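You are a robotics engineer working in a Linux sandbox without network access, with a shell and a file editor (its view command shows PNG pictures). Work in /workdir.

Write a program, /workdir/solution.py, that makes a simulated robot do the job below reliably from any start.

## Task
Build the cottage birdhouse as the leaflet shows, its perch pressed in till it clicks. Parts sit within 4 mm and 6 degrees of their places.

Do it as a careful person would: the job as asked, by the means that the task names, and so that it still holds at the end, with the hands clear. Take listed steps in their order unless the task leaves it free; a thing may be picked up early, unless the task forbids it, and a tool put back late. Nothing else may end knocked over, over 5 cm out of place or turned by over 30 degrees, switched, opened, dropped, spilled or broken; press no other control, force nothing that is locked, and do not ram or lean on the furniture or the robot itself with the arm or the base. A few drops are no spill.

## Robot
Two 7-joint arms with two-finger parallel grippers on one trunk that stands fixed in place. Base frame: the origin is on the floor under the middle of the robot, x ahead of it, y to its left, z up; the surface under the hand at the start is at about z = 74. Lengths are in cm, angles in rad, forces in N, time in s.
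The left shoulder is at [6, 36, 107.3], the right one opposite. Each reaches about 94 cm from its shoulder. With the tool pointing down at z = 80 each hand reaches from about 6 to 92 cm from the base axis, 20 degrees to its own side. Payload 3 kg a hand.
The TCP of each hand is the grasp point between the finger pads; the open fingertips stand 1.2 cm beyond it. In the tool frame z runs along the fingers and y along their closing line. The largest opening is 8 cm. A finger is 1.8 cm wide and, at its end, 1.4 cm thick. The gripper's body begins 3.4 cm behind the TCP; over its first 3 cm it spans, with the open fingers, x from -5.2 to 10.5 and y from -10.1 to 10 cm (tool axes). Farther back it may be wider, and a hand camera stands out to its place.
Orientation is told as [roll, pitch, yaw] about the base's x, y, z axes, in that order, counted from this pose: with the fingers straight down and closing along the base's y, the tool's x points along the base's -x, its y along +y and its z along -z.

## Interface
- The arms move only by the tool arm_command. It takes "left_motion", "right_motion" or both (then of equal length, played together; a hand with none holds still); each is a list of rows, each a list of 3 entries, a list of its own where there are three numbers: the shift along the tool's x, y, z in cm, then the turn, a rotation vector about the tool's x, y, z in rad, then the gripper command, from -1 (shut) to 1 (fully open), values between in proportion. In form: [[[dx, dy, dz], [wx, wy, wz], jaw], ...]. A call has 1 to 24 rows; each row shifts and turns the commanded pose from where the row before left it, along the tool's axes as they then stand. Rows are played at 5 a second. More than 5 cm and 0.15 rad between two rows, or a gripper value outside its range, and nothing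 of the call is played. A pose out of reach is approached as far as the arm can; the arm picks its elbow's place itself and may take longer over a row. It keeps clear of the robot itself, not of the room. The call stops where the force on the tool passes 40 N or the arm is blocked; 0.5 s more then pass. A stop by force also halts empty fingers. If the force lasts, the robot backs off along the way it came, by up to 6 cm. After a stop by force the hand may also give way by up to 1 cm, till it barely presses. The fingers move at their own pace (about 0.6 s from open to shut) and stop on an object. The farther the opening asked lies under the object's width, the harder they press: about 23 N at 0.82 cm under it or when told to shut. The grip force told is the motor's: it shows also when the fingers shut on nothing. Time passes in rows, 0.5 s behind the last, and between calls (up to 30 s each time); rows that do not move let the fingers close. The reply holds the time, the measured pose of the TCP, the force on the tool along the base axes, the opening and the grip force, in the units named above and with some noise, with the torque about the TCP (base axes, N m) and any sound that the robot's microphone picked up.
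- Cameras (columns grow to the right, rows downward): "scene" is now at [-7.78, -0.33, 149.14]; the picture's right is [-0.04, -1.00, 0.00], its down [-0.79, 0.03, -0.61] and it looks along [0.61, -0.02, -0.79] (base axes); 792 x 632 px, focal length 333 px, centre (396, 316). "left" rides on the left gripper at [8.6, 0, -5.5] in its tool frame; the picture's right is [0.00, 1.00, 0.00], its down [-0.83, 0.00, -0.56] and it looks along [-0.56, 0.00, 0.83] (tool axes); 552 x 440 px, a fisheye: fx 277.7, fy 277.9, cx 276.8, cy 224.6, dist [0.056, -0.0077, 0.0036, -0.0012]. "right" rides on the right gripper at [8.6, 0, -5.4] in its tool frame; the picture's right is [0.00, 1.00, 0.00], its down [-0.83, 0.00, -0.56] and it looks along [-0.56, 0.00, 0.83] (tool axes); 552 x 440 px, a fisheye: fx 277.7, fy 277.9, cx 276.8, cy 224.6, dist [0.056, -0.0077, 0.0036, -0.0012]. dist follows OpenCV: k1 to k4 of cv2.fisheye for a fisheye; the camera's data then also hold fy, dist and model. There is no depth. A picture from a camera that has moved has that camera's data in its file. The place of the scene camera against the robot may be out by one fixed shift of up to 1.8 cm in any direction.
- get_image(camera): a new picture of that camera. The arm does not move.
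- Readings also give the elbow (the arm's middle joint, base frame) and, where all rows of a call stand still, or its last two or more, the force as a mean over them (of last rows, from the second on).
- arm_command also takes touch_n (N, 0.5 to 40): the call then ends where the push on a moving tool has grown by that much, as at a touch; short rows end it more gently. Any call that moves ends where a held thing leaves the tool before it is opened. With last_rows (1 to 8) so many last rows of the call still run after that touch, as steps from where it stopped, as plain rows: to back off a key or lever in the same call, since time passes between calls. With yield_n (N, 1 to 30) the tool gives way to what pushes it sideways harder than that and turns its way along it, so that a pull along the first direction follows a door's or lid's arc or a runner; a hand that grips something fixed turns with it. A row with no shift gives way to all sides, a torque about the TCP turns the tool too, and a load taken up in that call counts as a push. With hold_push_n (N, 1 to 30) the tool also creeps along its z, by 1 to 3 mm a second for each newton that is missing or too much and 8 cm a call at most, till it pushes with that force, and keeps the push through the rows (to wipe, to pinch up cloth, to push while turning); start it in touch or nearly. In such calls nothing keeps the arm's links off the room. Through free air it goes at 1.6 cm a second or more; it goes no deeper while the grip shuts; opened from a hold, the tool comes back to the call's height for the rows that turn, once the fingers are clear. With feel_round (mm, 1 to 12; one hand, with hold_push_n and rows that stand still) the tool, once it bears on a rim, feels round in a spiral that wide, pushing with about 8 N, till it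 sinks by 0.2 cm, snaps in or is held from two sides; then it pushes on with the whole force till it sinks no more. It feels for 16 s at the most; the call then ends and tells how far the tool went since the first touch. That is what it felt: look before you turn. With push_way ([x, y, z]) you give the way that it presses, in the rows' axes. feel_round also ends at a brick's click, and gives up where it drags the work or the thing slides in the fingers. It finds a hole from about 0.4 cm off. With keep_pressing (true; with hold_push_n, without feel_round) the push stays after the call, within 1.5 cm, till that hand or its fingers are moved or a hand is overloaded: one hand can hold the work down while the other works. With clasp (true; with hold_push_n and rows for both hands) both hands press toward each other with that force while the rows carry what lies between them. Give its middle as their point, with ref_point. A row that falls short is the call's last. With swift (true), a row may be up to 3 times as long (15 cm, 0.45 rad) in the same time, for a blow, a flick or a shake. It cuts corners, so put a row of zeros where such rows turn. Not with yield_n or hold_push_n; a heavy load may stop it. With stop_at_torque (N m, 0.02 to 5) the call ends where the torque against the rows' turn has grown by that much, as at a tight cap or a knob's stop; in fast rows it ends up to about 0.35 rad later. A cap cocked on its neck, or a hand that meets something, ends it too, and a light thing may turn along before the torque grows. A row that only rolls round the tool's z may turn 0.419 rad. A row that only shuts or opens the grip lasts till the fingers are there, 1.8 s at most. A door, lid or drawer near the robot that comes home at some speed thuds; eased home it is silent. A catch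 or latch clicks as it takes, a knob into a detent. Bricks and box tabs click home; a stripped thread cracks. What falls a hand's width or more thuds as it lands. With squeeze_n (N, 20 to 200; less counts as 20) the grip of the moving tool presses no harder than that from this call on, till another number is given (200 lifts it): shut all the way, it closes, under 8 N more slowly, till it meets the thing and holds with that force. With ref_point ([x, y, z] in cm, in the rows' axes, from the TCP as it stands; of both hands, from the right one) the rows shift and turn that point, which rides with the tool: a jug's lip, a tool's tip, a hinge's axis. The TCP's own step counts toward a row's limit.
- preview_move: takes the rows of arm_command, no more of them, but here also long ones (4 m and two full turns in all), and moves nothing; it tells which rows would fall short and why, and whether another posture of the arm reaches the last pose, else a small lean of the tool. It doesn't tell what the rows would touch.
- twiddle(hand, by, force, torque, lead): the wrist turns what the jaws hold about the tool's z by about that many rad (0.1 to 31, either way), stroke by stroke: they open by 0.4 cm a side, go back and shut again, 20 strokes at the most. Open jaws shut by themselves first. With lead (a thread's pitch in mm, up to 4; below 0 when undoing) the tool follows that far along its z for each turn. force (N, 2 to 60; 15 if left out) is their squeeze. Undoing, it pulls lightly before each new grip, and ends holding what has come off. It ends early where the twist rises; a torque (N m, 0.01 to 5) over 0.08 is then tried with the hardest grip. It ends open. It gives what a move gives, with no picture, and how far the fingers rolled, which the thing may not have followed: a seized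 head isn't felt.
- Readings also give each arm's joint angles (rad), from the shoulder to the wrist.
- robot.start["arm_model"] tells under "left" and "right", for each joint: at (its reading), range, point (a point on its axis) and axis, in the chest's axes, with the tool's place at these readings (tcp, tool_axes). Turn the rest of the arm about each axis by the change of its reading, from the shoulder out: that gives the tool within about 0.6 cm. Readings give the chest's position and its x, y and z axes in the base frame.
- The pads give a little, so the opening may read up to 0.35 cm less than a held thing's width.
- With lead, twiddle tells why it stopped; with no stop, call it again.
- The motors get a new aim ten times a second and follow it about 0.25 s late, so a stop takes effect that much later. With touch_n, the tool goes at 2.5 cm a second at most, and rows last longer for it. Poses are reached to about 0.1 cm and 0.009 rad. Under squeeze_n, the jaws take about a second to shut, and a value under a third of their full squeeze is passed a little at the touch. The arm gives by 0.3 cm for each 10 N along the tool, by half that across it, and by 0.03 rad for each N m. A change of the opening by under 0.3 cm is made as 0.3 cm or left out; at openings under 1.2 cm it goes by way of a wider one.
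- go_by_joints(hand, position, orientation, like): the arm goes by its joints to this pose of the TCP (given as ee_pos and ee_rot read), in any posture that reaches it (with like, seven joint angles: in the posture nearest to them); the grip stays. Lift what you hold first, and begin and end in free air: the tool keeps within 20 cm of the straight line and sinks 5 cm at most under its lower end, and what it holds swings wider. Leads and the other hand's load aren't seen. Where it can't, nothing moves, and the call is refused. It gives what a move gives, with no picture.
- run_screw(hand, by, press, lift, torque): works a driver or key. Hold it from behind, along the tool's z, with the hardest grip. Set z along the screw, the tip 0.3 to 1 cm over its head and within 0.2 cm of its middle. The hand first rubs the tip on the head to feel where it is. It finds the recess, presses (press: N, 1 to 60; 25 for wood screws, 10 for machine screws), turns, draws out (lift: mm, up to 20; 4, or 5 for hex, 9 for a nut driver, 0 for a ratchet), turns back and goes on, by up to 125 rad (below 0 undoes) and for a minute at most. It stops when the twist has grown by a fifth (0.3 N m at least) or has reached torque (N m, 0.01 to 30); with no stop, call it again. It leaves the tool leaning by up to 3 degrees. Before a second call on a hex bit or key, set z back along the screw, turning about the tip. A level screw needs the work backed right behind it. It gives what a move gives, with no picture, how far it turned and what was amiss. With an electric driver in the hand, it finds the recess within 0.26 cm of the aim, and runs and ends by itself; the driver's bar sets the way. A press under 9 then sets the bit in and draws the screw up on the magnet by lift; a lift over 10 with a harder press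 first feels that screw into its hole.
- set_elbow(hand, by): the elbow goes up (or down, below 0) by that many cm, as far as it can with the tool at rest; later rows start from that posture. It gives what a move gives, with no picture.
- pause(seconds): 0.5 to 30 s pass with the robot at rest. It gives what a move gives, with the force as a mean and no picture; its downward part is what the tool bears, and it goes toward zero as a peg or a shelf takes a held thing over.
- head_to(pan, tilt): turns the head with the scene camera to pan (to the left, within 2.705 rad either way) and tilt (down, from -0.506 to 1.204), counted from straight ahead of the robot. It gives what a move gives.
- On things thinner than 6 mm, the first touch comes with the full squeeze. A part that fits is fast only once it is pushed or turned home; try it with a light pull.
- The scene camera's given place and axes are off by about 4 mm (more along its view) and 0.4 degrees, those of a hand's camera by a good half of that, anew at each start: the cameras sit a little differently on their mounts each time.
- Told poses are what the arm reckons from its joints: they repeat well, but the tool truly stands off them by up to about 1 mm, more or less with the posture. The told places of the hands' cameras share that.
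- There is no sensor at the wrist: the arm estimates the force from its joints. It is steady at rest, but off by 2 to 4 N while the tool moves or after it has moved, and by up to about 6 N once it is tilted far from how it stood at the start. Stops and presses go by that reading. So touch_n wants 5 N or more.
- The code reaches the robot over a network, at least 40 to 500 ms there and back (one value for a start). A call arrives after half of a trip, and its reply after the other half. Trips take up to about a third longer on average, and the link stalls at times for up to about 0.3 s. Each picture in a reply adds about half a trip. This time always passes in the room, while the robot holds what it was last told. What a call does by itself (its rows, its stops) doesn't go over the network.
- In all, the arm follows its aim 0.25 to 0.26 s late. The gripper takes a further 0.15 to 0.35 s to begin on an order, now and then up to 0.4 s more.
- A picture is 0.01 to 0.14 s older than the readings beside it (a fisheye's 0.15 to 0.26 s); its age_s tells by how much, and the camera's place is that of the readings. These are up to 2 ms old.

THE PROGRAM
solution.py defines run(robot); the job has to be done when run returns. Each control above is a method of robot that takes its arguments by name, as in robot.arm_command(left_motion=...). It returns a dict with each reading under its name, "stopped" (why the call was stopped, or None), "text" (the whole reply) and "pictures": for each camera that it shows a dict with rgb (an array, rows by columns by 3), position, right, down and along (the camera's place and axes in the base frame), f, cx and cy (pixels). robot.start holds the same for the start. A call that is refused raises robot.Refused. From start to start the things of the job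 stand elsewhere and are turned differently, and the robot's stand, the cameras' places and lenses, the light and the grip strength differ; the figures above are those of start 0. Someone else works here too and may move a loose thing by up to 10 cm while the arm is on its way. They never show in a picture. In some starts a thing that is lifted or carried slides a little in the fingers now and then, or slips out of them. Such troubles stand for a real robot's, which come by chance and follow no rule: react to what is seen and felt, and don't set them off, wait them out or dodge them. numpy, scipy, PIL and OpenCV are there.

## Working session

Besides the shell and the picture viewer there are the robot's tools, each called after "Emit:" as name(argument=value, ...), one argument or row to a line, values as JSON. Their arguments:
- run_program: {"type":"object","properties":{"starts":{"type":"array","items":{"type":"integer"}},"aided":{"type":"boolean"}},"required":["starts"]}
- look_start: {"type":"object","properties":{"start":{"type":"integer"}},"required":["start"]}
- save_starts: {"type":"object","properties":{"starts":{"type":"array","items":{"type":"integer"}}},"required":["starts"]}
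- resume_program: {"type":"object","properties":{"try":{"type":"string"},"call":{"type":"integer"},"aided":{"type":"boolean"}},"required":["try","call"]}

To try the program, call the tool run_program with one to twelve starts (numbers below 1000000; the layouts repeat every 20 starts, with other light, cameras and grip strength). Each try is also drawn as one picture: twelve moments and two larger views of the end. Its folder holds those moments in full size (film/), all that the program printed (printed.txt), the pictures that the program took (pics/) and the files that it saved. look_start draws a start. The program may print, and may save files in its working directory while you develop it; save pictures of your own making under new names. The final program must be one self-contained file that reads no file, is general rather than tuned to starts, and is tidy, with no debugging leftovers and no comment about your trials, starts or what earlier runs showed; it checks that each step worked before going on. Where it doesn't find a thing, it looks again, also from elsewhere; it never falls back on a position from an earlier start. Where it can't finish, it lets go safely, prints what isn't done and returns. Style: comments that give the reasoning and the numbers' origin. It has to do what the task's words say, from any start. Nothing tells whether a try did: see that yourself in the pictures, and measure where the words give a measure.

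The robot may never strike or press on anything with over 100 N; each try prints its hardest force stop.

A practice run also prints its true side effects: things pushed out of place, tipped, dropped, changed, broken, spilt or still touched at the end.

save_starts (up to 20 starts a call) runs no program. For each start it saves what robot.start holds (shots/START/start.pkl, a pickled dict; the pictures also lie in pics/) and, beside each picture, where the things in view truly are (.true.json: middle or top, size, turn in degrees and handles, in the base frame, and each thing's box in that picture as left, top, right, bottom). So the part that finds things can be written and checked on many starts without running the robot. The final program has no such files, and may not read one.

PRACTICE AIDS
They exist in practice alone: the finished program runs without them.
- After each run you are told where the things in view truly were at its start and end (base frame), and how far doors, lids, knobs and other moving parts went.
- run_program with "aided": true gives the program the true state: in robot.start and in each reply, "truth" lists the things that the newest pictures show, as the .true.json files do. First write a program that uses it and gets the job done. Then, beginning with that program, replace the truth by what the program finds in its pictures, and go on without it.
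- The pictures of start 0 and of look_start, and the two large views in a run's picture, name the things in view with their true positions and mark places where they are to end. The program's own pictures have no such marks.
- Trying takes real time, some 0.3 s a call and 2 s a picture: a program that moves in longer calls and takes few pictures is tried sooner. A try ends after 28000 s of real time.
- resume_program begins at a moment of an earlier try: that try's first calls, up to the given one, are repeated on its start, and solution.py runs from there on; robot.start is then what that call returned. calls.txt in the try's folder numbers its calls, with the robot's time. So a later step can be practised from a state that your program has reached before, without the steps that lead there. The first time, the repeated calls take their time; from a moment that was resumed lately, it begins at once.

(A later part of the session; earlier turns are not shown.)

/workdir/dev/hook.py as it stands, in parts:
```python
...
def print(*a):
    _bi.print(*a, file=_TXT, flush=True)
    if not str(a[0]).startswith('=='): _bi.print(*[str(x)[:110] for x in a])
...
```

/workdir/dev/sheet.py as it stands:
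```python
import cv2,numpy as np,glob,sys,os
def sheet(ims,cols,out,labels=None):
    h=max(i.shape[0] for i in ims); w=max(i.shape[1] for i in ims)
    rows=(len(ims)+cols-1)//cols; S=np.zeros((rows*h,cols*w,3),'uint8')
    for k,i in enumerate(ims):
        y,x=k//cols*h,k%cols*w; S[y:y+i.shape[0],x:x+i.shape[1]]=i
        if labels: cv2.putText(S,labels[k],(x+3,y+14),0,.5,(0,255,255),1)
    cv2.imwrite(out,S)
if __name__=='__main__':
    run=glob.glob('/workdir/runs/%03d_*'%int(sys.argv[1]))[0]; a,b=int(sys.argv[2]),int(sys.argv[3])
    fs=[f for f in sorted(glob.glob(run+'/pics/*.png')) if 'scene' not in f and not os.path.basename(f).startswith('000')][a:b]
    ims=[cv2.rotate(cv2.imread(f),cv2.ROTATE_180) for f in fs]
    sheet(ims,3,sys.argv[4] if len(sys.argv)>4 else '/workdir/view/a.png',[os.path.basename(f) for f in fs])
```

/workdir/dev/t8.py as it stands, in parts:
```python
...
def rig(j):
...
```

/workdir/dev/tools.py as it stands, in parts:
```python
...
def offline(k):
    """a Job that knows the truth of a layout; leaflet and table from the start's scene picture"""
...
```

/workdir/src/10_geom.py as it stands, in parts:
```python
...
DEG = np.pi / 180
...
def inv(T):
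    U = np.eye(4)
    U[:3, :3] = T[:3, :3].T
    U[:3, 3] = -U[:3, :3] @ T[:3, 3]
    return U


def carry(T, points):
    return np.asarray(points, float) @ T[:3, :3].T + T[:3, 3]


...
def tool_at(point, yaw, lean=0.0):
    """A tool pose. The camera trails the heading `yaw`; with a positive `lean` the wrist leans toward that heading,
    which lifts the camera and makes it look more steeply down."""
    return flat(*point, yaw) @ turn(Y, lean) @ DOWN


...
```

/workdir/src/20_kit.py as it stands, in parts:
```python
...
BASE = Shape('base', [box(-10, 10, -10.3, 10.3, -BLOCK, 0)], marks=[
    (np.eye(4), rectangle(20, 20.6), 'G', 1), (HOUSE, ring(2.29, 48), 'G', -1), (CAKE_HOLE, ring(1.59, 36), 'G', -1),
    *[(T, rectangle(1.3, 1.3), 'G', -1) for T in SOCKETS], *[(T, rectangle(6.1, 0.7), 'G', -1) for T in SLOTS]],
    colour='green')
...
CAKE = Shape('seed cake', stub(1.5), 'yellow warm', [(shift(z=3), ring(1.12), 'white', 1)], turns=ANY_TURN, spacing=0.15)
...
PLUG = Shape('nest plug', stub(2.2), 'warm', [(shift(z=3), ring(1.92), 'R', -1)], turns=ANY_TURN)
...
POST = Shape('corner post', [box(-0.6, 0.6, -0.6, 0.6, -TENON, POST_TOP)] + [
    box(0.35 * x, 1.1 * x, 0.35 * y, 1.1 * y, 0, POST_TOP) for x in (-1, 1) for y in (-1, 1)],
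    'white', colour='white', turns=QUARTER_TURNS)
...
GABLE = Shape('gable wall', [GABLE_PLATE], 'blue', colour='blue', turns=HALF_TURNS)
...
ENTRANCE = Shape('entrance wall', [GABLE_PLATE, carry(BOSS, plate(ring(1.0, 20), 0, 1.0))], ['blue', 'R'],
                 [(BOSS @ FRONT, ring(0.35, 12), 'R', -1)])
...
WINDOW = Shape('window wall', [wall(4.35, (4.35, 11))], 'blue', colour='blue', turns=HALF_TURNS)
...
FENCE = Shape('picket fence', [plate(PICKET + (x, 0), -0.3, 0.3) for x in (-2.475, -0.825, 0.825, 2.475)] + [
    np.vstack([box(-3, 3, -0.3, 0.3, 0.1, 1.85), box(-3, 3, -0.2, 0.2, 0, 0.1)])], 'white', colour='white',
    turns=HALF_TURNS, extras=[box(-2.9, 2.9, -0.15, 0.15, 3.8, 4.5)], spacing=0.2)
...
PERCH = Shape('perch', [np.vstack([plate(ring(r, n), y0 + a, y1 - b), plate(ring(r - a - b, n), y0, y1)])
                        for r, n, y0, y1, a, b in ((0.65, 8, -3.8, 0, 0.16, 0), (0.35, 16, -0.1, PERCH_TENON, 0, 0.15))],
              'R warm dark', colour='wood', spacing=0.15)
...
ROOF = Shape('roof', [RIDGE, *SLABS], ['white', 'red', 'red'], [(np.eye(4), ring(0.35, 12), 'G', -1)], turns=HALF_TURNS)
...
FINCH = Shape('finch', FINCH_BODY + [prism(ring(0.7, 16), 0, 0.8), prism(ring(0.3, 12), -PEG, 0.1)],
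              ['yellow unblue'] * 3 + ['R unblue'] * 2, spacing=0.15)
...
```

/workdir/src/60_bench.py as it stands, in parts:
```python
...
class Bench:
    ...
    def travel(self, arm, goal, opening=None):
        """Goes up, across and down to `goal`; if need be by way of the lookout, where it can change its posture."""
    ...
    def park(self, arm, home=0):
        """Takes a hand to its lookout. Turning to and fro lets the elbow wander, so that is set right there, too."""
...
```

Emit:
run_program(
  starts=[327,360,361,362,363,364,365,366,367,368,369,370],
  aided=true,
)

```text
start 327: the program ran to its end; ended at 470 s after 220 calls; force stops 0; side effects: none; picture: runs/042_start327/film.png
truly, at the start (base frame, cm): birdhouse base middle [66.7, 4.7, 75.1], turned -90.0 degrees; nest plug middle [59.7, -48.5, 75.5], turned 77.0 degrees; seed cake middle [46.0, -42.0, 75.5], turned -78.0 degrees; corner post middle [54.8, 38.7, 80.8], turned -69.0 degrees; corner post middle [60.2, 40.8, 80.8], turned -69.0 degrees; corner post middle [65.6, 43.0, 80.8], turned -69.0 degrees; corner post middle [71.0, 45.1, 80.8], turned -69.0 degrees; window wall middle [61.8, 26.1, 80.3], turned -94.0 degrees; window wall middle [67.7, 25.7, 80.3], turned -94.0 degrees; entrance wall middle [73.3, 25.3, 82.9], turned -94.0 degrees; gable wall middle [79.4, 25.0, 82.9], turned -94.0 degrees; picket fence middle [47.3, -25.4, 77.4], turned -76.0 degrees; picket fence middle [52.4, -24.1, 77.4], turned -76.0 degrees; birdhouse roof middle [69.1, -22.3, 79.0], turned 6.0 degrees; carved finch middle [51.3, -5.9, 74.9], turned -119.0 degrees; perch middle [61.9, -9.2, 74.6], turned -107.0 degrees
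truly, at the end (base frame, cm): birdhouse base middle [66.7, 4.7, 75.1], turned -90.0 degrees; nest plug middle [59.7, -48.5, 75.5], turned 77.0 degrees; seed cake middle [46.0, -42.0, 75.5], turned -78.0 degrees; corner post middle [54.8, 38.7, 80.8], turned -69.0 degrees; corner post middle [60.2, 40.8, 80.8], turned -69.0 degrees; corner post middle [65.6, 43.0, 80.8], turned -69.0 degrees; corner post middle [71.0, 45.1, 80.8], turned -69.0 degrees; window wall middle [61.8, 26.1, 80.3], turned -94.0 degrees; window wall middle [67.7, 25.7, 80.3], turned -94.0 degrees; entrance wall middle [73.3, 25.3, 82.9], turned -94.0 degrees; gable wall middle [79.4, 25.0, 82.9], turned -94.0 degrees; picket fence middle [47.3, -25.4, 77.4], turned -76.0 degrees; picket fence middle [52.4, -24.1, 77.4], turned -76.0 degrees; birdhouse roof middle [70.6, -28.7, 79.0], turned 7.0 degrees; carved finch middle [47.9, 15.1, 74.9], turned -180.0 degrees; perch middle [61.9, -9.2, 74.6], turned -106.0 degrees
base: the right hand fell 3.7 cm and 0.01 rad short: stopped in row 5 (right hand): the force on the tool chan
base: there is no clear way for the right hand
base: there is no clear way for the right hand
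base: there is no clear way for the right hand
base: there is no clear way for the right hand
base: there is no clear way for the right hand
base: there is no clear way for the right hand
Not done: base, seed cake, nest plug, corner post 1, corner post 2, corner post 3, corner post 4, gable wall,

start 360: the program ran to its end; ended at 1406 s after 654 calls; force stops 0; side effects: none; picture: runs/042_start360/film.png
truly, at the start (base frame, cm): birdhouse base middle [65.3, 2.4, 75.1], turned -2.0 degrees; nest plug middle [36.4, -45.1, 75.5], turned 44.0 degrees; seed cake middle [32.3, -13.9, 75.5], turned -149.0 degrees; corner post middle [35.7, 41.5, 80.8], turned -107.0 degrees; corner post middle [41.3, 39.8, 80.8], turned -107.0 degrees; corner post middle [46.8, 38.0, 80.8], turned -107.0 degrees; corner post middle [52.3, 36.3, 80.8], turned -107.0 degrees; window wall middle [31.3, 20.7, 80.3], turned -89.0 degrees; window wall middle [37.3, 20.9, 80.3], turned -89.0 degrees; entrance wall middle [42.8, 20.9, 82.9], turned -89.0 degrees; gable wall middle [49.0, 21.1, 82.9], turned -89.0 degrees; picket fence middle [34.3, -27.7, 77.4], turned -98.0 degrees; picket fence middle [39.5, -28.5, 77.4], turned -98.0 degrees; birdhouse roof middle [54.9, -31.1, 79.0], turned 178.0 degrees; carved finch middle [43.6, -6.1, 74.9], turned 55.0 degrees; perch middle [43.1, -13.6, 74.6], turned -100.0 degrees
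truly, at the end (base frame, cm): birdhouse base middle [53.1, 1.0, 75.1], turned -90.0 degrees; nest plug middle [55.6, 0.9, 76.3], turned 179.0 degrees; seed cake middle [45.4, 0.9, 76.3], turned -82.0 degrees; corner post middle [60.6, -4.5, 80.8], turned -180.0 degrees; corner post middle [60.6, 6.5, 80.8], turned 178.0 degrees; corner post middle [50.5, -4.5, 80.8], turned -179.0 degrees; corner post middle [50.6, 6.5, 80.8], turned 179.0 degrees; window wall middle [55.6, -4.5, 81.7], turned 0.0 degrees; window wall middle [55.6, 6.5, 81.7], turned 180.0 degrees; entrance wall middle [50.0, 1.0, 84.3], turned -90.0 degrees; gable wall middle [60.5, 1.0, 84.3], turned -90.0 degrees; picket fence middle [44.7, -5.0, 77.6], turned 90.0 degrees; picket fence middle [44.8, 7.0, 77.6], turned 90.0 degrees; birdhouse roof middle [55.5, 1.0, 90.0], turned 90.0 degrees; carved finch middle [55.4, 1.4, 96.4], turned -90.0 degrees; perch middle [47.8, 1.0, 82.2], turned -90.0 degrees
base: the finch is not where it should be
The birdhouse is built.

start 361: the program ran to its end; ended at 1383 s after 643 calls; force stops 0; side effects: none; picture: runs/042_start361/film.png
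truly, at the start (base frame, cm): birdhouse base middle [52.7, -8.3, 75.1], turned 43.0 degrees; nest plug middle [33.9, -56.3, 75.5], turned 89.0 degrees; seed cake middle [40.3, -62.3, 75.5], turned -120.0 degrees; corner post middle [38.4, 30.0, 80.8], turned -99.0 degrees; corner post middle [44.2, 29.1, 80.8], turned -99.0 degrees; corner post middle [49.9, 28.1, 80.8], turned -99.0 degrees; corner post middle [55.6, 27.1, 80.8], turned -99.0 degrees; window wall middle [37.1, 14.8, 80.3], turned -88.0 degrees; window wall middle [43.1, 15.0, 80.3], turned -88.0 degrees; entrance wall middle [48.6, 15.2, 82.9], turned -88.0 degrees; gable wall middle [54.8, 15.4, 82.9], turned -88.0 degrees; picket fence middle [39.3, -39.0, 77.4], turned -107.0 degrees; picket fence middle [44.3, -40.6, 77.4], turned -107.0 degrees; birdhouse roof middle [61.2, -35.9, 79.0], turned -34.0 degrees; carved finch middle [30.8, -8.8, 74.9], turned 115.0 degrees; perch middle [33.5, -19.7, 74.6], turned -87.0 degrees
truly, at the end (base frame, cm): birdhouse base middle [55.1, -3.0, 75.1], turned -90.0 degrees; nest plug middle [57.6, -3.0, 76.3], turned 80.0 degrees; seed cake middle [47.5, -3.2, 76.3], turned -103.0 degrees; corner post middle [62.7, -8.5, 80.8], turned -179.0 degrees; corner post middle [62.6, 2.5, 80.8], turned 179.0 degrees; corner post middle [52.7, -8.5, 80.8], turned -91.0 degrees; corner post middle [52.6, 2.5, 80.8], turned -88.0 degrees; window wall middle [57.8, -8.5, 81.7], turned -180.0 degrees; window wall middle [57.6, 2.5, 81.7], turned -179.0 degrees; entrance wall middle [52.2, -3.1, 84.3], turned -90.0 degrees; gable wall middle [62.6, -3.0, 84.3], turned -90.0 degrees; picket fence middle [46.8, -9.0, 77.6], turned 90.0 degrees; picket fence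 middle [49.1, -44.2, 74.3], turned -106.0 degrees; birdhouse roof middle [61.2, -35.9, 79.0], turned -34.0 degrees; carved finch middle [30.8, -8.8, 74.9], turned 115.0 degrees; perch middle [49.9, -3.1, 82.2], turned -90.0 degrees
picket fence 2: the picket fence has slipped out of the fingers
picket fence 2: the jaws missed the picket fence
picket fence 2: the jaws missed the picket fence
picket fence 2: the jaws missed the picket fence
picket fence 2: the jaws missed the picket fence
picket fence 2: the jaws missed the picket fence
picket fence 2: the jaws missed the picket fence
Not done: picket fence 2, roof, finch, turn of the finch

start 362: the program ran to its end; ended at 1435 s after 657 calls; force stops 0; side effects: none; picture: runs/042_start362/film.png
truly, at the start (base frame, cm): birdhouse base middle [51.2, -5.5, 75.1], turned 86.0 degrees; nest plug middle [44.4, -58.4, 75.5], turned -88.0 degrees; seed cake middle [51.8, -24.3, 75.5], turned 169.0 degrees; corner post middle [47.0, 32.8, 80.8], turned -69.0 degrees; corner post middle [52.4, 34.9, 80.8], turned -69.0 degrees; corner post middle [57.8, 36.9, 80.8], turned -69.0 degrees; corner post middle [63.2, 39.0, 80.8], turned -69.0 degrees; window wall middle [27.2, 18.2, 80.3], turned -98.0 degrees; window wall middle [33.1, 17.3, 80.3], turned -98.0 degrees; entrance wall middle [38.6, 16.5, 82.9], turned -98.0 degrees; gable wall middle [44.7, 15.6, 82.9], turned -98.0 degrees; picket fence middle [30.0, -36.6, 77.4], turned -55.0 degrees; picket fence middle [34.3, -33.6, 77.4], turned -55.0 degrees; birdhouse roof middle [59.3, -37.7, 79.0], turned -171.0 degrees; carved finch middle [36.6, -52.6, 74.9], turned 40.0 degrees; perch middle [28.7, -9.5, 74.6], turned -71.0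 degrees
truly, at the end (base frame, cm): birdhouse base middle [51.0, -3.1, 75.1], turned -90.0 degrees; nest plug middle [53.5, -3.1, 76.3], turned -70.0 degrees; seed cake middle [43.2, -3.1, 76.3], turned -148.0 degrees; corner post middle [58.5, -8.6, 80.8], turned -179.0 degrees; corner post middle [58.5, 2.4, 80.8], turned 179.0 degrees; corner post middle [48.4, -8.6, 80.8], turned -180.0 degrees; corner post middle [48.4, 2.4, 80.8], turned 180.0 degrees; window wall middle [53.6, -8.5, 81.7], turned 0.0 degrees; window wall middle [53.6, 2.4, 81.7], turned -180.0 degrees; entrance wall middle [47.9, -3.0, 84.3], turned -90.0 degrees; gable wall middle [58.6, -3.0, 84.3], turned -90.0 degrees; picket fence middle [42.7, -9.1, 77.6], turned 90.0 degrees; picket fence middle [42.7, 2.9, 77.6], turned 90.0 degrees; birdhouse roof middle [53.5, -3.0, 90.0], turned 90.0 degrees; carved finch middle [53.5, -2.6, 96.4], turned -90.0 degrees; perch middle [45.7, -3.0, 82.1], turned -90.0 degrees
The birdhouse is built.

start 363: the program ran to its end; ended at 1418 s after 675 calls; force stops 0; side effects: none; picture: runs/042_start363/film.png
truly, at the start (base frame, cm): birdhouse base middle [61.3, -14.0, 75.1], turned 91.0 degrees; nest plug middle [52.1, -34.3, 75.5], turned -153.0 degrees; seed cake middle [54.2, -54.2, 75.5], turned 38.0 degrees; corner post middle [46.3, 34.1, 80.8], turned -107.0 degrees; corner post middle [51.9, 32.4, 80.8], turned -107.0 degrees; corner post middle [57.4, 30.7, 80.8], turned -107.0 degrees; corner post middle [63.0, 29.0, 80.8], turned -107.0 degrees; window wall middle [46.9, 15.5, 80.3], turned -104.0 degrees; window wall middle [52.8, 14.0, 80.3], turned -104.0 degrees; entrance wall middle [58.1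, 12.7, 82.9], turned -104.0 degrees; gable wall middle [64.1, 11.2, 82.9], turned -104.0 degrees; picket fence middle [38.0, -33.7, 77.4], turned -89.0 degrees; picket fence middle [43.2, -33.7, 77.4], turned -89.0 degrees; birdhouse roof middle [69.2, -41.6, 79.0], turned -162.0 degrees; carved finch middle [43.9, -3.1, 74.9], turned -100.0 degrees; perch middle [39.7, -13.0, 74.6], turned -79.0 degrees
truly, at the end (base frame, cm): birdhouse base middle [56.4, -6.7, 75.1], turned -89.0 degrees; seed cake middle [48.7, -6.9, 76.3], turned 107.0 degrees; corner post middle [64.0, -12.1, 80.8], turned -177.0 degrees; corner post middle [53.9, -12.2, 80.8], turned 180.0 degrees; corner post middle [53.8, -1.2, 80.8], turned -179.0 degrees; window wall middle [58.9, -12.2, 81.7], turned -180.0 degrees; entrance wall middle [53.3, -6.7, 84.3], turned -89.0 degrees; gable wall middle [63.8, -6.7, 84.3], turned -89.0 degrees; picket fence middle [48.2, -12.8, 77.6], turned 91.0 degrees; picket fence middle [48.0, -0.9, 77.6], turned 90.0 degrees; birdhouse roof middle [58.8, -6.7, 90.0], turned -90.0 degrees; carved finch middle [58.8, -6.3, 96.4], turned -89.0 degrees; perch middle [51.1, -6.8, 82.2], turned -89.0 degrees; trim rack middle [40.6, -37.0, 75.0], turned -89.0 degrees; post rack middle [54.7, 31.5, 75.1], turned -107.0 degrees
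The birdhouse is built.

start 364: the program ran to its end; ended at 1342 s after 662 calls; force stops 0; side effects: none; picture: runs/042_start364/film.png
truly, at the start (base frame, cm): birdhouse base middle [65.0, -4.3, 75.1], turned -33.0 degrees; nest plug middle [46.6, -39.9, 75.5], turned -77.0 degrees; seed cake middle [40.0, -34.8, 75.5], turned 83.0 degrees; corner post middle [50.4, 47.5, 80.8], turned -113.0 degrees; corner post middle [55.7, 45.3, 80.8], turned -113.0 degrees; corner post middle [61.1, 43.0, 80.8], turned -113.0 degrees; corner post middle [66.4, 40.8, 80.8], turned -113.0 degrees; window wall middle [42.3, 25.5, 80.3], turned -84.0 degrees; window wall middle [48.2, 26.1, 80.3], turned -84.0 degrees; entrance wall middle [53.8, 26.7, 82.9], turned -84.0 degrees; gable wall middle [59.9, 27.4, 82.9], turned -84.0 degrees; picket fence middle [37.9, -20.0, 77.4], turned -81.0 degrees; picket fence middle [43.0, -19.2, 77.4], turned -81.0 degrees; birdhouse roof middle [75.1, -33.3, 79.0], turned -72.0 degrees; carved finch middle [54.4, -27.3, 74.9], turned 137.0 degrees; perch middle [45.1, -5.1, 74.6], turned -81.0 degrees
truly, at the end (base frame, cm): birdhouse base middle [53.2, -1.0, 75.1], turned -90.0 degrees; nest plug middle [55.7, -0.9, 76.3], turned -13.0 degrees; seed cake middle [45.4, -1.0, 76.3], turned -160.0 degrees; corner post middle [60.7, -6.4, 80.8], turned -178.0 degrees; corner post middle [60.6, 4.6, 80.8], turned 178.0 degrees; corner post middle [50.7, -6.5, 80.8], turned 178.0 degrees; corner post middle [50.6, 4.5, 80.8], turned 93.0 degrees; window wall middle [55.6, -6.5, 81.7], turned 180.0 degrees; window wall middle [55.6, 4.6, 81.7], turned -180.0 degrees; entrance wall middle [50.3,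 -1.0, 84.3], turned -90.0 degrees; gable wall middle [60.7, -0.9, 84.3], turned -90.0 degrees; picket fence middle [44.9, -7.0, 77.6], turned -90.0 degrees; picket fence middle [44.8, 5.0, 77.6], turned -90.0 degrees; birdhouse roof middle [55.8, -0.9, 90.0], turned -90.0 degrees; carved finch middle [55.8, -0.6, 96.4], turned -90.0 degrees; perch middle [48.0, -1.0, 82.2], turned -90.0 degrees
The birdhouse is built.

start 365: the program ran to its end; ended at 1516 s after 772 calls; force stops 0; side effects: none; picture: runs/042_start365/film.png
truly, at the start (base frame, cm): birdhouse base middle [65.0, -7.9, 75.1], turned 76.0 degrees; nest plug middle [56.3, -56.9, 75.5], turned -176.0 degrees; seed cake middle [74.4, -54.3, 75.5], turned 148.0 degrees; corner post middle [43.0, 31.4, 80.8], turned -72.0 degrees; corner post middle [48.5, 33.2, 80.8], turned -72.0 degrees; corner post middle [54.0, 34.9, 80.8], turned -72.0 degrees; corner post middle [59.6, 36.7, 80.8], turned -72.0 degrees; window wall middle [54.5, 18.3, 80.3], turned -88.0 degrees; window wall middle [60.5, 18.5, 80.3], turned -88.0 degrees; entrance wall middle [66.0, 18.6, 82.9], turned -88.0 degrees; gable wall middle [72.2, 18.8, 82.9], turned -88.0 degrees; picket fence middle [48.5, -30.4, 77.4], turned -105.0 degrees; picket fence middle [53.5, -31.7, 77.4], turned -105.0 degrees; birdhouse roof middle [70.5, -35.2, 79.0], turned 114.0 degrees; carved finch middle [54.2, -49.9, 74.9], turned 82.0 degrees; perch middle [47.6, -17.7, 74.6], turned -70.0 degrees
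truly, at the end (base frame, cm): birdhouse base middle [53.0, -1.0, 75.1], turned -90.0 degrees; nest plug middle [55.5, -1.0, 76.3], turned -69.0 degrees; seed cake middle [45.3, -1.1, 76.3], turned -149.0 degrees; corner post middle [60.6, -6.4, 80.8], turned -179.0 degrees; corner post middle [60.5, 4.6, 80.8], turned 178.0 degrees; corner post middle [50.6, -6.5, 80.8], turned 179.0 degrees; corner post middle [50.5, 4.5, 80.8], turned -178.0 degrees; window wall middle [55.6, -6.4, 81.7], turned -180.0 degrees; window wall middle [55.5, 4.6, 81.7], turned -180.0 degrees; entrance wall middle [50.1, -1.0, 84.3], turned -90.0 degrees; gable wall middle [60.6, -1.0, 84.3], turned -89.0 degrees; picket fence middle [44.7, -7.0, 77.6], turned 90.0 degrees; picket fence middle [44.7, 5.0, 77.6], turned -90.0 degrees; birdhouse roof middle [55.6, -1.0, 90.0], turned 90.0 degrees; carved finch middle [55.6, -0.7, 96.4], turned -90.0 degrees; perch middle [47.9, -1.0, 82.2], turned -90.0 degrees
picket fence 2: the picket fence has slipped out of the fingers
finch: the finch has slipped out of the fingers
The birdhouse is built.

start 366: the program ran to its end; ended at 1568 s after 719 calls; force stops 1, the hardest at 40 N; side effects: none; picture: runs/042_start366/film.png
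truly, at the start (base frame, cm): birdhouse base middle [57.9, 8.6, 75.1], turned -93.0 degrees; nest plug middle [53.3, -47.2, 75.5], turned -28.0 degrees; seed cake middle [43.9, -45.5, 75.5], turned -138.0 degrees; corner post middle [50.7, 44.5, 80.8], turned -83.0 degrees; corner post middle [56.4, 45.3, 80.8], turned -83.0 degrees; corner post middle [62.2, 46.0, 80.8], turned -83.0 degrees; corner post middle [67.9, 46.7, 80.8], turned -83.0 degrees; window wall middle [56.8, 31.2, 80.3], turned -89.0 degrees; window wall middle [62.8, 31.4, 80.3], turned -89.0 degrees; entrance wall middle [68.4, 31.5, 82.9], turned -89.0 degrees; gable wall middle [74.6, 31.6, 82.9], turned -89.0 degrees; picket fence middle [44.0, -19.2, 77.4], turned -91.0 degrees; picket fence middle [49.2, -19.2, 77.4], turned -91.0 degrees; birdhouse roof middle [72.2, -17.8, 79.0], turned -109.0 degrees; carved finch middle [53.6, -28.5, 74.9], turned 58.0 degrees; perch middle [53.2, -5.2, 74.6], turned -65.0 degrees
truly, at the end (base frame, cm): birdhouse base middle [53.8, -0.8, 75.1], turned -90.0 degrees; nest plug middle [56.3, -0.8, 76.3], turned -30.0 degrees; seed cake middle [46.0, -0.9, 76.3], turned -60.0 degrees; corner post middle [51.3, 4.6, 80.8], turned 180.0 degrees; corner post middle [51.2, -6.3, 80.8], turned 180.0 degrees; corner post middle [61.3, 4.6, 80.8], turned 180.0 degrees; corner post middle [61.2, -6.4, 80.8], turned 180.0 degrees; window wall middle [56.2, -6.4, 81.7], turned 179.0 degrees; window wall middle [56.2, 4.7, 81.7], turned 180.0 degrees; entrance wall middle [50.8, -0.8, 84.3], turned -90.0 degrees; gable wall middle [61.3, -0.9, 84.3], turned -90.0 degrees; picket fence middle [45.5, -6.8, 77.6], turned -90.0 degrees; picket fence middle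 [45.5, 5.2, 77.6], turned -90.0 degrees; birdhouse roof middle [56.4, -0.8, 90.0], turned -90.0 degrees; carved finch middle [56.4, -0.4, 96.4], turned -90.0 degrees; perch middle [48.5, -0.8, 82.2], turned -90.0 degrees
base: the base is not where it should be
corner post 1: the corner post has slipped out of the fingers
The birdhouse is built.

start 367: the program ran to its end; ended at 1579 s after 652 calls; force stops 0; side effects: none; picture: runs/042_start367/film.png
truly, at the start (base frame, cm): birdhouse base middle [66.7, 4.7, 75.1], turned -90.0 degrees; nest plug middle [59.7, -48.5, 75.5], turned 77.0 degrees; seed cake middle [46.0, -42.0, 75.5], turned -78.0 degrees; corner post middle [54.8, 38.7, 80.8], turned -69.0 degrees; corner post middle [60.2, 40.8, 80.8], turned -69.0 degrees; corner post middle [65.6, 43.0, 80.8], turned -69.0 degrees; corner post middle [71.0, 45.1, 80.8], turned -69.0 degrees; window wall middle [61.8, 26.1, 80.3], turned -94.0 degrees; window wall middle [67.7, 25.7, 80.3], turned -94.0 degrees; entrance wall middle [73.3, 25.3, 82.9], turned -94.0 degrees; gable wall middle [79.4, 25.0, 82.9], turned -94.0 degrees; picket fence middle [47.3, -25.4, 77.4], turned -76.0 degrees; picket fence middle [52.4, -24.1, 77.4], turned -76.0 degrees; birdhouse roof middle [69.1, -22.3, 79.0], turned 6.0 degrees; carved finch middle [51.3, -5.9, 74.9], turned -119.0 degrees; perch middle [61.9, -9.2, 74.6], turned -107.0 degrees
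truly, at the end (base frame, cm): birdhouse base middle [55.2, -1.0, 75.1], turned -90.0 degrees; nest plug middle [57.7, -1.1, 76.3], turned 117.0 degrees; seed cake middle [47.5, -1.0, 76.3], turned -18.0 degrees; corner post middle [62.7, -6.5, 80.8], turned -179.0 degrees; corner post middle [62.7, 4.5, 80.8], turned 178.0 degrees; corner post middle [52.7, -6.5, 80.8], turned 178.0 degrees; corner post middle [52.7, 4.5, 80.8], turned -179.0 degrees; window wall middle [57.7, -6.5, 81.7], turned 180.0 degrees; window wall middle [57.7, 4.5, 81.7], turned 180.0 degrees; entrance wall middle [52.3, -1.0, 84.3], turned -90.0 degrees; gable wall middle [62.7, -0.9, 84.3], turned -90.0 degrees; picket fence middle [46.9, -6.9, 77.6], turned 90.0 degrees; picket fence middle [46.9, 5.0, 77.6], turned -90.0 degrees; birdhouse roof middle [57.8, -1.0, 90.0], turned -90.0 degrees; carved finch middle [57.8, -0.6, 96.4], turned -90.0 degrees; perch middle [50.0, -1.0, 82.2], turned -90.0 degrees
The birdhouse is built.

start 368: the program ran to its end; ended at 1551 s after 739 calls; force stops 0; side effects: none; picture: runs/042_start368/film.png
truly, at the start (base frame, cm): birdhouse base middle [60.3, -5.3, 75.1], turned -166.0 degrees; nest plug middle [61.0, -51.2, 75.5], turned 18.0 degrees; seed cake middle [42.9, -60.9, 75.5], turned -121.0 degrees; corner post middle [41.6, 40.1, 80.8], turned -114.0 degrees; corner post middle [46.9, 37.8, 80.8], turned -114.0 degrees; corner post middle [52.2, 35.4, 80.8], turned -114.0 degrees; corner post middle [57.5, 33.0, 80.8], turned -114.0 degrees; window wall middle [49.6, 18.2, 80.3], turned -80.0 degrees; window wall middle [55.5, 19.3, 80.3], turned -80.0 degrees; entrance wall middle [61.0, 20.2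, 82.9], turned -80.0 degrees; gable wall middle [67.1, 21.3, 82.9], turned -80.0 degrees; picket fence middle [44.0, -32.1, 77.4], turned -125.0 degrees; picket fence middle [48.3, -35.1, 77.4], turned -125.0 degrees; birdhouse roof middle [73.8, -33.2, 79.0], turned 3.0 degrees; carved finch middle [40.8, -2.7, 74.9], turned 51.0 degrees; perch middle [38.7, -14.5, 74.6], turned -61.0 degrees
truly, at the end (base frame, cm): birdhouse base middle [53.0, -1.0, 75.1], turned -90.0 degrees; nest plug middle [55.4, -1.0, 76.3], turned 83.0 degrees; seed cake middle [45.2, -1.0, 76.3], turned -130.0 degrees; corner post middle [60.5, -6.5, 80.8], turned -179.0 degrees; corner post middle [60.5, 4.5, 80.8], turned 179.0 degrees; corner post middle [50.5, -6.5, 80.8], turned 179.0 degrees; corner post middle [50.5, 4.5, 80.8], turned -90.0 degrees; window wall middle [55.5, -6.5, 81.7], turned -180.0 degrees; window wall middle [55.6, 4.6, 81.7], turned -180.0 degrees; entrance wall middle [50.0, -1.0, 84.3], turned -90.0 degrees; gable wall middle [60.5, -0.9, 84.3], turned -90.0 degrees; picket fence middle [44.7, -6.9, 77.6], turned 90.0 degrees; picket fence middle [44.7, 5.0, 77.6], turned 90.0 degrees; birdhouse roof middle [55.4, -1.0, 90.0], turned -90.0 degrees; carved finch middle [55.4, -0.5, 96.4], turned -90.0 degrees; perch middle [47.7, -1.0, 82.2], turned -90.0 degrees
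The birdhouse is built.

start 369: the program ran to its end; ended at 1420 s after 713 calls; force stops 0; side effects: none; picture: runs/042_start369/film.png
truly, at the start (base frame, cm): birdhouse base middle [66.2, -7.6, 75.1], turned -83.0 degrees; nest plug middle [55.1, -48.3, 75.5], turned 112.0 degrees; seed cake middle [43.4, -46.6, 75.5], turned 138.0 degrees; corner post middle [53.8, 39.3, 80.8], turned -107.0 degrees; corner post middle [59.4, 37.7, 80.8], turned -107.0 degrees; corner post middle [64.9, 36.0, 80.8], turned -107.0 degrees; corner post middle [70.5, 34.3, 80.8], turned -107.0 degrees; window wall middle [52.8, 16.3, 80.3], turned -83.0 degrees; window wall middle [58.8, 17.0, 80.3], turned -83.0 degrees; entrance wall middle [64.3, 17.7, 82.9], turned -83.0 degrees; gable wall middle [70.4, 18.4, 82.9], turned -83.0 degrees; picket fence middle [54.4, -28.7, 77.4], turned -119.0 degrees; picket fence middle [58.9, -31.3, 77.4], turned -119.0 degrees; birdhouse roof middle [77.9, -31.8, 79.0], turned -109.0 degrees; carved finch middle [79.1, -47.7, 74.9], turned -31.0 degrees; perch middle [41.9, -9.3, 74.6], turned -111.0 degrees
truly, at the end (base frame, cm): birdhouse base middle [53.7, -2.8, 75.1], turned -90.0 degrees; nest plug middle [56.1, -2.8, 76.3], turned -175.0 degrees; seed cake middle [45.9, -2.9, 76.3], turned 125.0 degrees; corner post middle [51.1, 2.7, 80.8], turned -180.0 degrees; corner post middle [51.2, -8.3, 80.8], turned -180.0 degrees; corner post middle [61.1, 2.7, 80.8], turned -180.0 degrees; corner post middle [61.2, -8.3, 80.8], turned -180.0 degrees; window wall middle [56.1, -8.3, 81.7], turned 180.0 degrees; window wall middle [56.1, 2.7, 81.7], turned -180.0 degrees; entrance wall middle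 [50.7, -2.8, 84.3], turned -90.0 degrees; gable wall middle [61.2, -2.8, 84.3], turned -90.0 degrees; picket fence middle [45.4, -8.8, 77.6], turned 90.0 degrees; picket fence middle [45.4, 3.1, 77.6], turned 90.0 degrees; birdhouse roof middle [56.1, -2.8, 90.0], turned -90.0 degrees; carved finch middle [56.1, -2.4, 96.4], turned -89.0 degrees; perch middle [48.4, -2.8, 82.2], turned -90.0 degrees
entrance wall: the rack of the walls is not where it should be
finch: there is no way to take the finch
The birdhouse is built.

start 370: the program ran to its end; ended at 1350 s after 622 calls; force stops 0; side effects: none; picture: runs/042_start370/film.png
truly, at the start (base frame, cm): birdhouse base middle [66.0, -1.8, 75.1], turned -103.0 degrees; nest plug middle [60.8, -52.3, 75.5], turned 88.0 degrees; seed cake middle [43.2, -47.4, 75.5], turned -7.0 degrees; corner post middle [39.2, 33.1, 80.8], turned -72.0 degrees; corner post middle [44.7, 34.8, 80.8], turned -72.0 degrees; corner post middle [50.3, 36.6, 80.8], turned -72.0 degrees; corner post middle [55.8, 38.3, 80.8], turned -72.0 degrees; window wall middle [44.1, 20.1, 80.3], turned -88.0 degrees; window wall middle [50.1, 20.4, 80.3], turned -88.0 degrees; entrance wall middle [55.7, 20.6, 82.9], turned -88.0 degrees; gable wall middle [61.8, 20.9, 82.9], turned -88.0 degrees; picket fence middle [40.2, -31.1, 77.4], turned -88.0 degrees; picket fence middle [45.4, -30.9, 77.4], turned -88.0 degrees; birdhouse roof middle [62.7, -29.1, 79.0], turned 117.0 degrees; carved finch middle [46.1, -43.9, 75.8], turned -77.0 degrees; perch middle [40.0, -16.7, 74.6], turned -84.0 degrees
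truly, at the end (base frame, cm): birdhouse base middle [55.2, -0.9, 75.1], turned -90.0 degrees; nest plug middle [57.7, -0.9, 76.3], turned 159.0 degrees; seed cake middle [47.5, -0.9, 76.3], turned 156.0 degrees; corner post middle [62.7, -6.5, 80.8], turned -178.0 degrees; corner post middle [62.8, 4.5, 80.8], turned 178.0 degrees; corner post middle [52.7, -6.4, 80.8], turned 178.0 degrees; corner post middle [52.8, 4.6, 80.8], turned -179.0 degrees; window wall middle [57.6, -6.5, 81.7], turned 179.0 degrees; window wall middle [57.7, 4.6, 81.7], turned 180.0 degrees; entrance wall middle [52.3, -0.9, 84.3], turned -90.0 degrees; gable wall middle [62.8, -1.0, 84.3], turned -90.0 degrees; picket fence middle [46.9, -6.9, 77.6], turned 90.0 degrees; picket fence middle [47.0, 5.2, 77.6], turned -91.0 degrees; birdhouse roof middle [57.9, -0.9, 90.0], turned 90.0 degrees; carved finch middle [57.9, -0.5, 96.4], turned -90.0 degrees; perch middle [50.1, -0.9, 82.2], turned -90.0 degrees
The birdhouse is built.
```

```bash
cd /workdir; cut -c1-200 runs/042_start327/log.txt | head -60
```

```text
== survey call 0 clock 0.0 0.0 cpu 1
   . locate 2 base 1.0 0.98 [2.95 2.95] True
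   . calib right [-0.05  -0.047 -0.141 -0.    -0.     0.002  0.114 -0.105 -0.086 -0.001 -0.002 -0.003] [1. 1. 1. 1. 1. 1.]
== base call 42 clock 13.3 87.9 cpu 23
   . site [55. -1.] -90 ['finch', 'perch']
   . plan finch right 2.4 1 [50.416 -5.239 75.35 ] 152 90
   . locate 10 finch 0.72 0.96 [2.63 1.79 1.78 2.08 2.64 1.8  1.76 2.08] True
   . width finch 4.65 [-0.5  1.5  1.4] 44.3
   . locate 11 finch 0.75 0.93 [2.61 1.87 1.86 2.07 2.61 1.87 1.86 2.07] True
   . plan perch right 2.4 0 [61.409 -9.035 75.351] -19 135
   . locate 12 perch 0.94 0.91 [2.75 2.28 2.45 2.46 2.47 2.76 2.74 2.45 2.47 2.47 2.49 2.75] True
   . width perch 1.17 [0.4 1.  1.2] 43.7
   . call 79 arm_command stopped: stopped in row 5 (right hand): the force on the tool changed by as much as was asked; the commanded pose now lies on the row's line, as far along as the tool got | []
base: the right hand fell 3.7 cm and 0.01 rad short: stopped in row 5 (right hand): the force on the tool changed by as much as was asked; the commanded pose now lies on the row's line, as far along a
   . locate 13 base 1.0 0.98 [2.96 2.96] True
   . calib left [-0.06   0.024  0.064  0.001 -0.001  0.006  0.024  0.136 -0.363  0.001  0.001 -0.005] [1. 1. 1. 1. 1. 1. 1.]
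   . seek roof [20] 0.76 0.96 (array([ 70.8, -28.9,  79. ]), array([ 0., -0.,  1.]), True)
   . seek roof [21] 0.8 0.95 (array([ 71.1, -29.3,  78.4]), array([ 0.  , -0.03,  1.  ]), False)
   . seek roof ['', 22, 23] 0.86 0.55 (array([ 70.5, -28.7,  79. ]), array([0., 0., 1.]), True)
   . seek roof [24] 0.78 0.96 (array([ 71. , -29.2,  78.5]), array([ 0.  , -0.03,  1.  ]), False)
base: there is no clear way for the right hand
   . seek roof [] 0 0 None
   . seek roof ['', 25, 26] 0.86 0.55 (array([ 70.5, -28.7,  79. ]), array([-0., -0.,  1.]), True)
   . seek roof [27] 0.82 0.96 (array([ 71. , -29.2,  78.5]), array([ 0.  , -0.03,  1.  ]), False)
base: there is no clear way for the right hand
   . seek roof [] 0 0 None
   . seek roof ['', 28, 29] 0.87 0.55 (array([ 70.5, -28.7,  79. ]), array([-0., -0.,  1.]), True)
   . seek roof [30] 0.75 0.96 (array([ 70.9, -29.2,  78.5]), array([ 0.  , -0.03,  1.  ]), False)
base: there is no clear way for the right hand
   . seek roof [] 0 0 None
   . seek roof ['', 31, 32] 0.87 0.55 (array([ 70.5, -28.7,  79. ]), array([-0., -0.,  1.]), True)
   . seek roof [33] 0.73 0.96 (array([ 70.7, -28.9,  79. ]), array([-0., -0.,  1.]), True)
base: there is no clear way for the right hand
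   . seek roof [34] 0.76 0.95 (array([ 71.1, -29.3,  78.4]), array([ 0.  , -0.04,  1.  ]), False)
   . seek roof [] 0 0 None
   . seek roof ['', 35, 36] 0.84 0.55 (array([ 70.5, -28.7,  79. ]), array([0., 0., 1.]), True)
   . seek roof [37] 0.76 0.96 (array([ 70.7, -28.9,  79. ]), array([-0., -0.,  1.]), True)
base: there is no clear way for the right hand
   . seek roof [38] 0.81 0.95 (array([ 71.1, -29.3,  78.4]), array([ 0.  , -0.04,  1.  ]), False)
   . seek roof [] 0 0 None
   . seek roof ['', 39, 40] 0.87 0.55 (array([ 70.5, -28.8,  79. ]), array([-0., -0.,  1.]), True)
   . seek roof [41] 0.8 0.96 (array([ 71. , -29.3,  78.4]), array([ 0.  , -0.04,  1.  ]), False)
base: there is no clear way for the right hand
Not done: base, seed cake, nest plug, corner post 1, corner post 2, corner post 3, corner post 4, gable wall, window wall 1, window wall 2, entrance wall, perch, picket fence 1, picket fence 2, roof, 
```

```bash
cd /workdir; grep -A70 "== picket fence 2" runs/042_start361/log.txt | grep -v " fit " | cut -c1-200 | head -60; grep -n "passed its limit" -B8 -A6 runs/042_start366/log.txt | cut -c1-220
```

```text
== picket fence 2 call 500 clock 1003.6 1060.9 cpu 93
   . plan picket fence right 11.3 3 [ 44.334 -40.532  79.294] -17 0
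   . locate 70 picket fence 0.91 0.78 [2.12 1.07 2.12 1.07] True
   . width picket fence 5.95 [ 1.1  0.2 -0.3] 40.4
   . call 517 arm_command stopped: stopped in row 3 (right hand): the held thing left the tool; the commanded pose is now the measured one | ['heard: thud']
picket fence 2: the picket fence has slipped out of the fingers
   . seek picket fence [71, 72, 73, 74] 0.92 0.92 (array([ 49.1, -44.2,  74.3]), array([-0.,  1., -0.]), True)
== picket fence 2 call 537 clock 1063.8 1132.5 cpu 102
   . plan picket fence right 6.2 2 [ 49.241 -44.226  76.089] -16 0
   . locate 75 picket fence 0.99 0.92 [2.83 2.83] True
   . width picket fence 0.0 [ 1.4 -0.2  0.3] 32.0
picket fence 2: the jaws missed the picket fence
== picket fence 2 call 554 clock 1063.8 1177.2 cpu 103
   . plan picket fence right 9.1 2 [ 49.209 -44.218  76.088] 164 180
   . locate 76 picket fence 0.81 0.94 [2.69 2.69] True
   . width picket fence 0.0 [-0.4 -0.5 -1.3] 30.9
picket fence 2: the jaws missed the picket fence
== picket fence 2 call 571 clock 1063.8 1216.2 cpu 105
   . plan picket fence right 9.3 2 [ 49.265 -44.205  76.099] -16 0
   . locate 77 picket fence 1.0 0.92 [2.84 2.84] True
   . width picket fence 0.0 [ 0.1 -0.3  0.1] 28.3
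picket fence 2: the jaws missed the picket fence
== picket fence 2 call 589 clock 1063.8 1255.9 cpu 106
   . plan picket fence right 12.1 2 [ 49.203 -44.206  76.085] 164 180
   . locate 78 picket fence 0.81 0.94 [2.69 2.69] True
   . width picket fence 0.0 [1.1 0.4 0.5] 27.2
picket fence 2: the jaws missed the picket fence
== picket fence 2 call 606 clock 1063.8 1295.3 cpu 108
   . plan picket fence right 12.2 2 [ 49.275 -44.225  76.099] -16 0
   . locate 79 picket fence 1.0 0.92 [2.82 2.83] True
   . width picket fence 0.0 [ 1.4 -0.1  0.3] 31.3
picket fence 2: the jaws missed the picket fence
== picket fence 2 call 624 clock 1063.8 1335.3 cpu 109
   . plan picket fence right 15.1 2 [ 49.226 -44.216  76.085] 164 180
   . locate 80 picket fence 0.84 0.94 [2.73 2.73] True
   . width picket fence 0.0 [ 0.8  0.8 -0.1] 28.0
picket fence 2: the jaws missed the picket fence
Not done: picket fence 2, roof, finch, turn of the finch
5-   . site [53. -1.] -90 ['perch']
6-   . plan perch right 2.0 0 [53.109 -5.527 75.351] 28 135
7-   . locate 11 perch 0.92 0.85 [2.06 1.99 2.06 2.36 2.02 2.61 2.62 2.32 2.36 2.47 2.26 2.05] True
8-   . width perch 1.15 [-1.7 -1.6  1. ] 41.6
9-   . call 64 arm_command stopped: stopped in row 11 (right hand): the force on the tool changed by as much as was asked; the commanded pose now lies on the row's line, as far along as the tool got | []
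10-   . locate 12 perch 0.95 0.86 [2.67 2.16 2.28 2.35 2.24 2.67 2.68 2.16 2.26 2.37 2.25 2.67] True
11-   . plan base right 1.2 0 [54.843  8.742 76.246] 87 90
12-   . locate 13 base 1.0 0.92 [2.85 2.85] True
13:   . call 80 arm_command stopped: stopped in row 10 (right hand): the force on the tool passed its limit at 40 N (the readings are from after the stop); the commanded pose is now the measured one | []
14-base: the base is not where it should be
15-   . seek base [14, 15, 16, 17] 1.0 0.96 (array([48. ,  7.6, 75.2]), array([-0., -0.,  1.]), True)
16-== base call 100 clock 226.2 197.1 cpu 48
17-   . site [53. -1.] -90 []
18-   . plan base right 1.2 0 [44.97   7.801 76.387] 86 90
19-   . locate 18 base 1.0 0.92 [2.84 2.84] True
```

```bash
cd /workdir; cat > /tmp/h1.py <<'E'
exec(open('/workdir/dev/tools.py').read())
for sh in (CAKE,PLUG,POST,FENCE,WINDOW,GABLE,ENTRANCE,PERCH,FINCH,ROOF,BASE):
    out=[]
    for g in (sh.handles or sh.grasps):
        P=carry(inv(g.tool),sh.skin); k=(np.abs(P[:,0])<.9)&(P[:,2]<1.2)&(P[:,2]>-1.0)&(np.abs(P[:,1])>g.width/2-.3)
        out.append(round(1.2-P[k,2].min(),2) if k.any() else 0)
    print(sh.name,np.array(out))
E
python3 /tmp/h1.py; cat > /tmp/h2.py <<'E'
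exec(open('/workdir/dev/t8.py').read())
for k in range(20):
    j=offline(k); j.least=9; rig(j); out=[]
    for arm, x, y in ((j.right, 48, -12), (j.right, 66, -30), (j.left, 52, 15), (j.right, 44, -55)):
        try: j.travel(arm, tool_at((x, y, 107), 0, 25 * DEG)); j.park(arm); out.append('ok')
        except Trouble as e: out.append(str(e)[:12])
    print(k,out)
E
python3 /tmp/h2.py
```

```text
seed cake [1.35 1.9  1.82 0.97 2.   1.9  1.82 0.97 2.  ]
nest plug [1.35 1.9  2.06 1.44 2.14 1.9  2.06 1.3  2.14]
corner post [1.95 1.96 1.55 1.98 1.55 1.96 2.01 1.55 1.93 1.55 2.01 1.98 1.55 1.96 1.95 1.96 1.55]
picket fence [1.76 1.73 1.8  0.51 0.   0.46 2.17 0.46 0.   0.43 1.83 1.31 0.5  1.26 2.16 1.26 0.5  1.23 1.82 2.18 2.15 0.5  0.5  0.5  0.5 ]
window wall [2.04 1.91 1.91 2.14 2.2  2.08 2.15 2.14 2.15 2.08 2.14 2.09 1.89 1.89 1.89 1.99 2.  ]
gable wall [2.05 2.11 2.16 2.04 1.99 1.96 1.97 2.16 2.12 2.12 2.12 1.94 1.99]
entrance wall [2.05 2.05 2.12 2.07 2.07 2.12 2.04 2.04 1.99 1.96 1.97 1.96 1.96 1.99 2.09 2.12 2.12 2.09 2.12 2.12 2.12 1.94 1.99 1.99 1.94 2.12]
perch [0.92 1.05 0.94 0.94 0.8  0.94 0.92 1.05 0.8  0.94 0.94 0.94]
finch [1.33 1.33 1.33 1.33 1.73 0.97 1.47 1.46 1.46 1.35 1.47 0.97 0.82 0.82 1.78 1.33 1.29 1.33 1.33 1.73 1.47 0.97 0.82 0.82 1.78 0.97 1.47 1.46 1.46 1.35]
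roof [1.8]
base [1.15 1.15]
0 ['ok', 'ok', 'ok', 'ok']
1 ['ok', 'ok', 'ok', 'ok']
2 ['ok', 'ok', 'ok', 'ok']
3 ['ok', 'ok', 'ok', 'ok']
4 ['ok', 'ok', 'ok', 'ok']
5 ['ok', 'ok', 'ok', 'ok']
6 ['ok', 'ok', 'ok', 'ok']
7 ['ok', 'ok', 'ok', 'ok']
8 ['ok', 'ok', 'ok', 'ok']
9 ['ok', 'ok', 'ok', 'ok']
10 ['ok', 'ok', 'ok', 'ok']
11 ['ok', 'ok', 'ok', 'ok']
12 ['ok', 'ok', 'ok', 'ok']
13 ['ok', 'ok', 'ok', 'ok']
14 ['ok', 'ok', 'ok', 'ok']
15 ['ok', 'ok', 'ok', 'ok']
16 ['ok', 'ok', 'ok', 'ok']
17 ['ok', 'ok', 'ok', 'ok']
18 ['ok', 'ok', 'ok', 'ok']
19 ['ok', 'ok', 'ok', 'ok']
```

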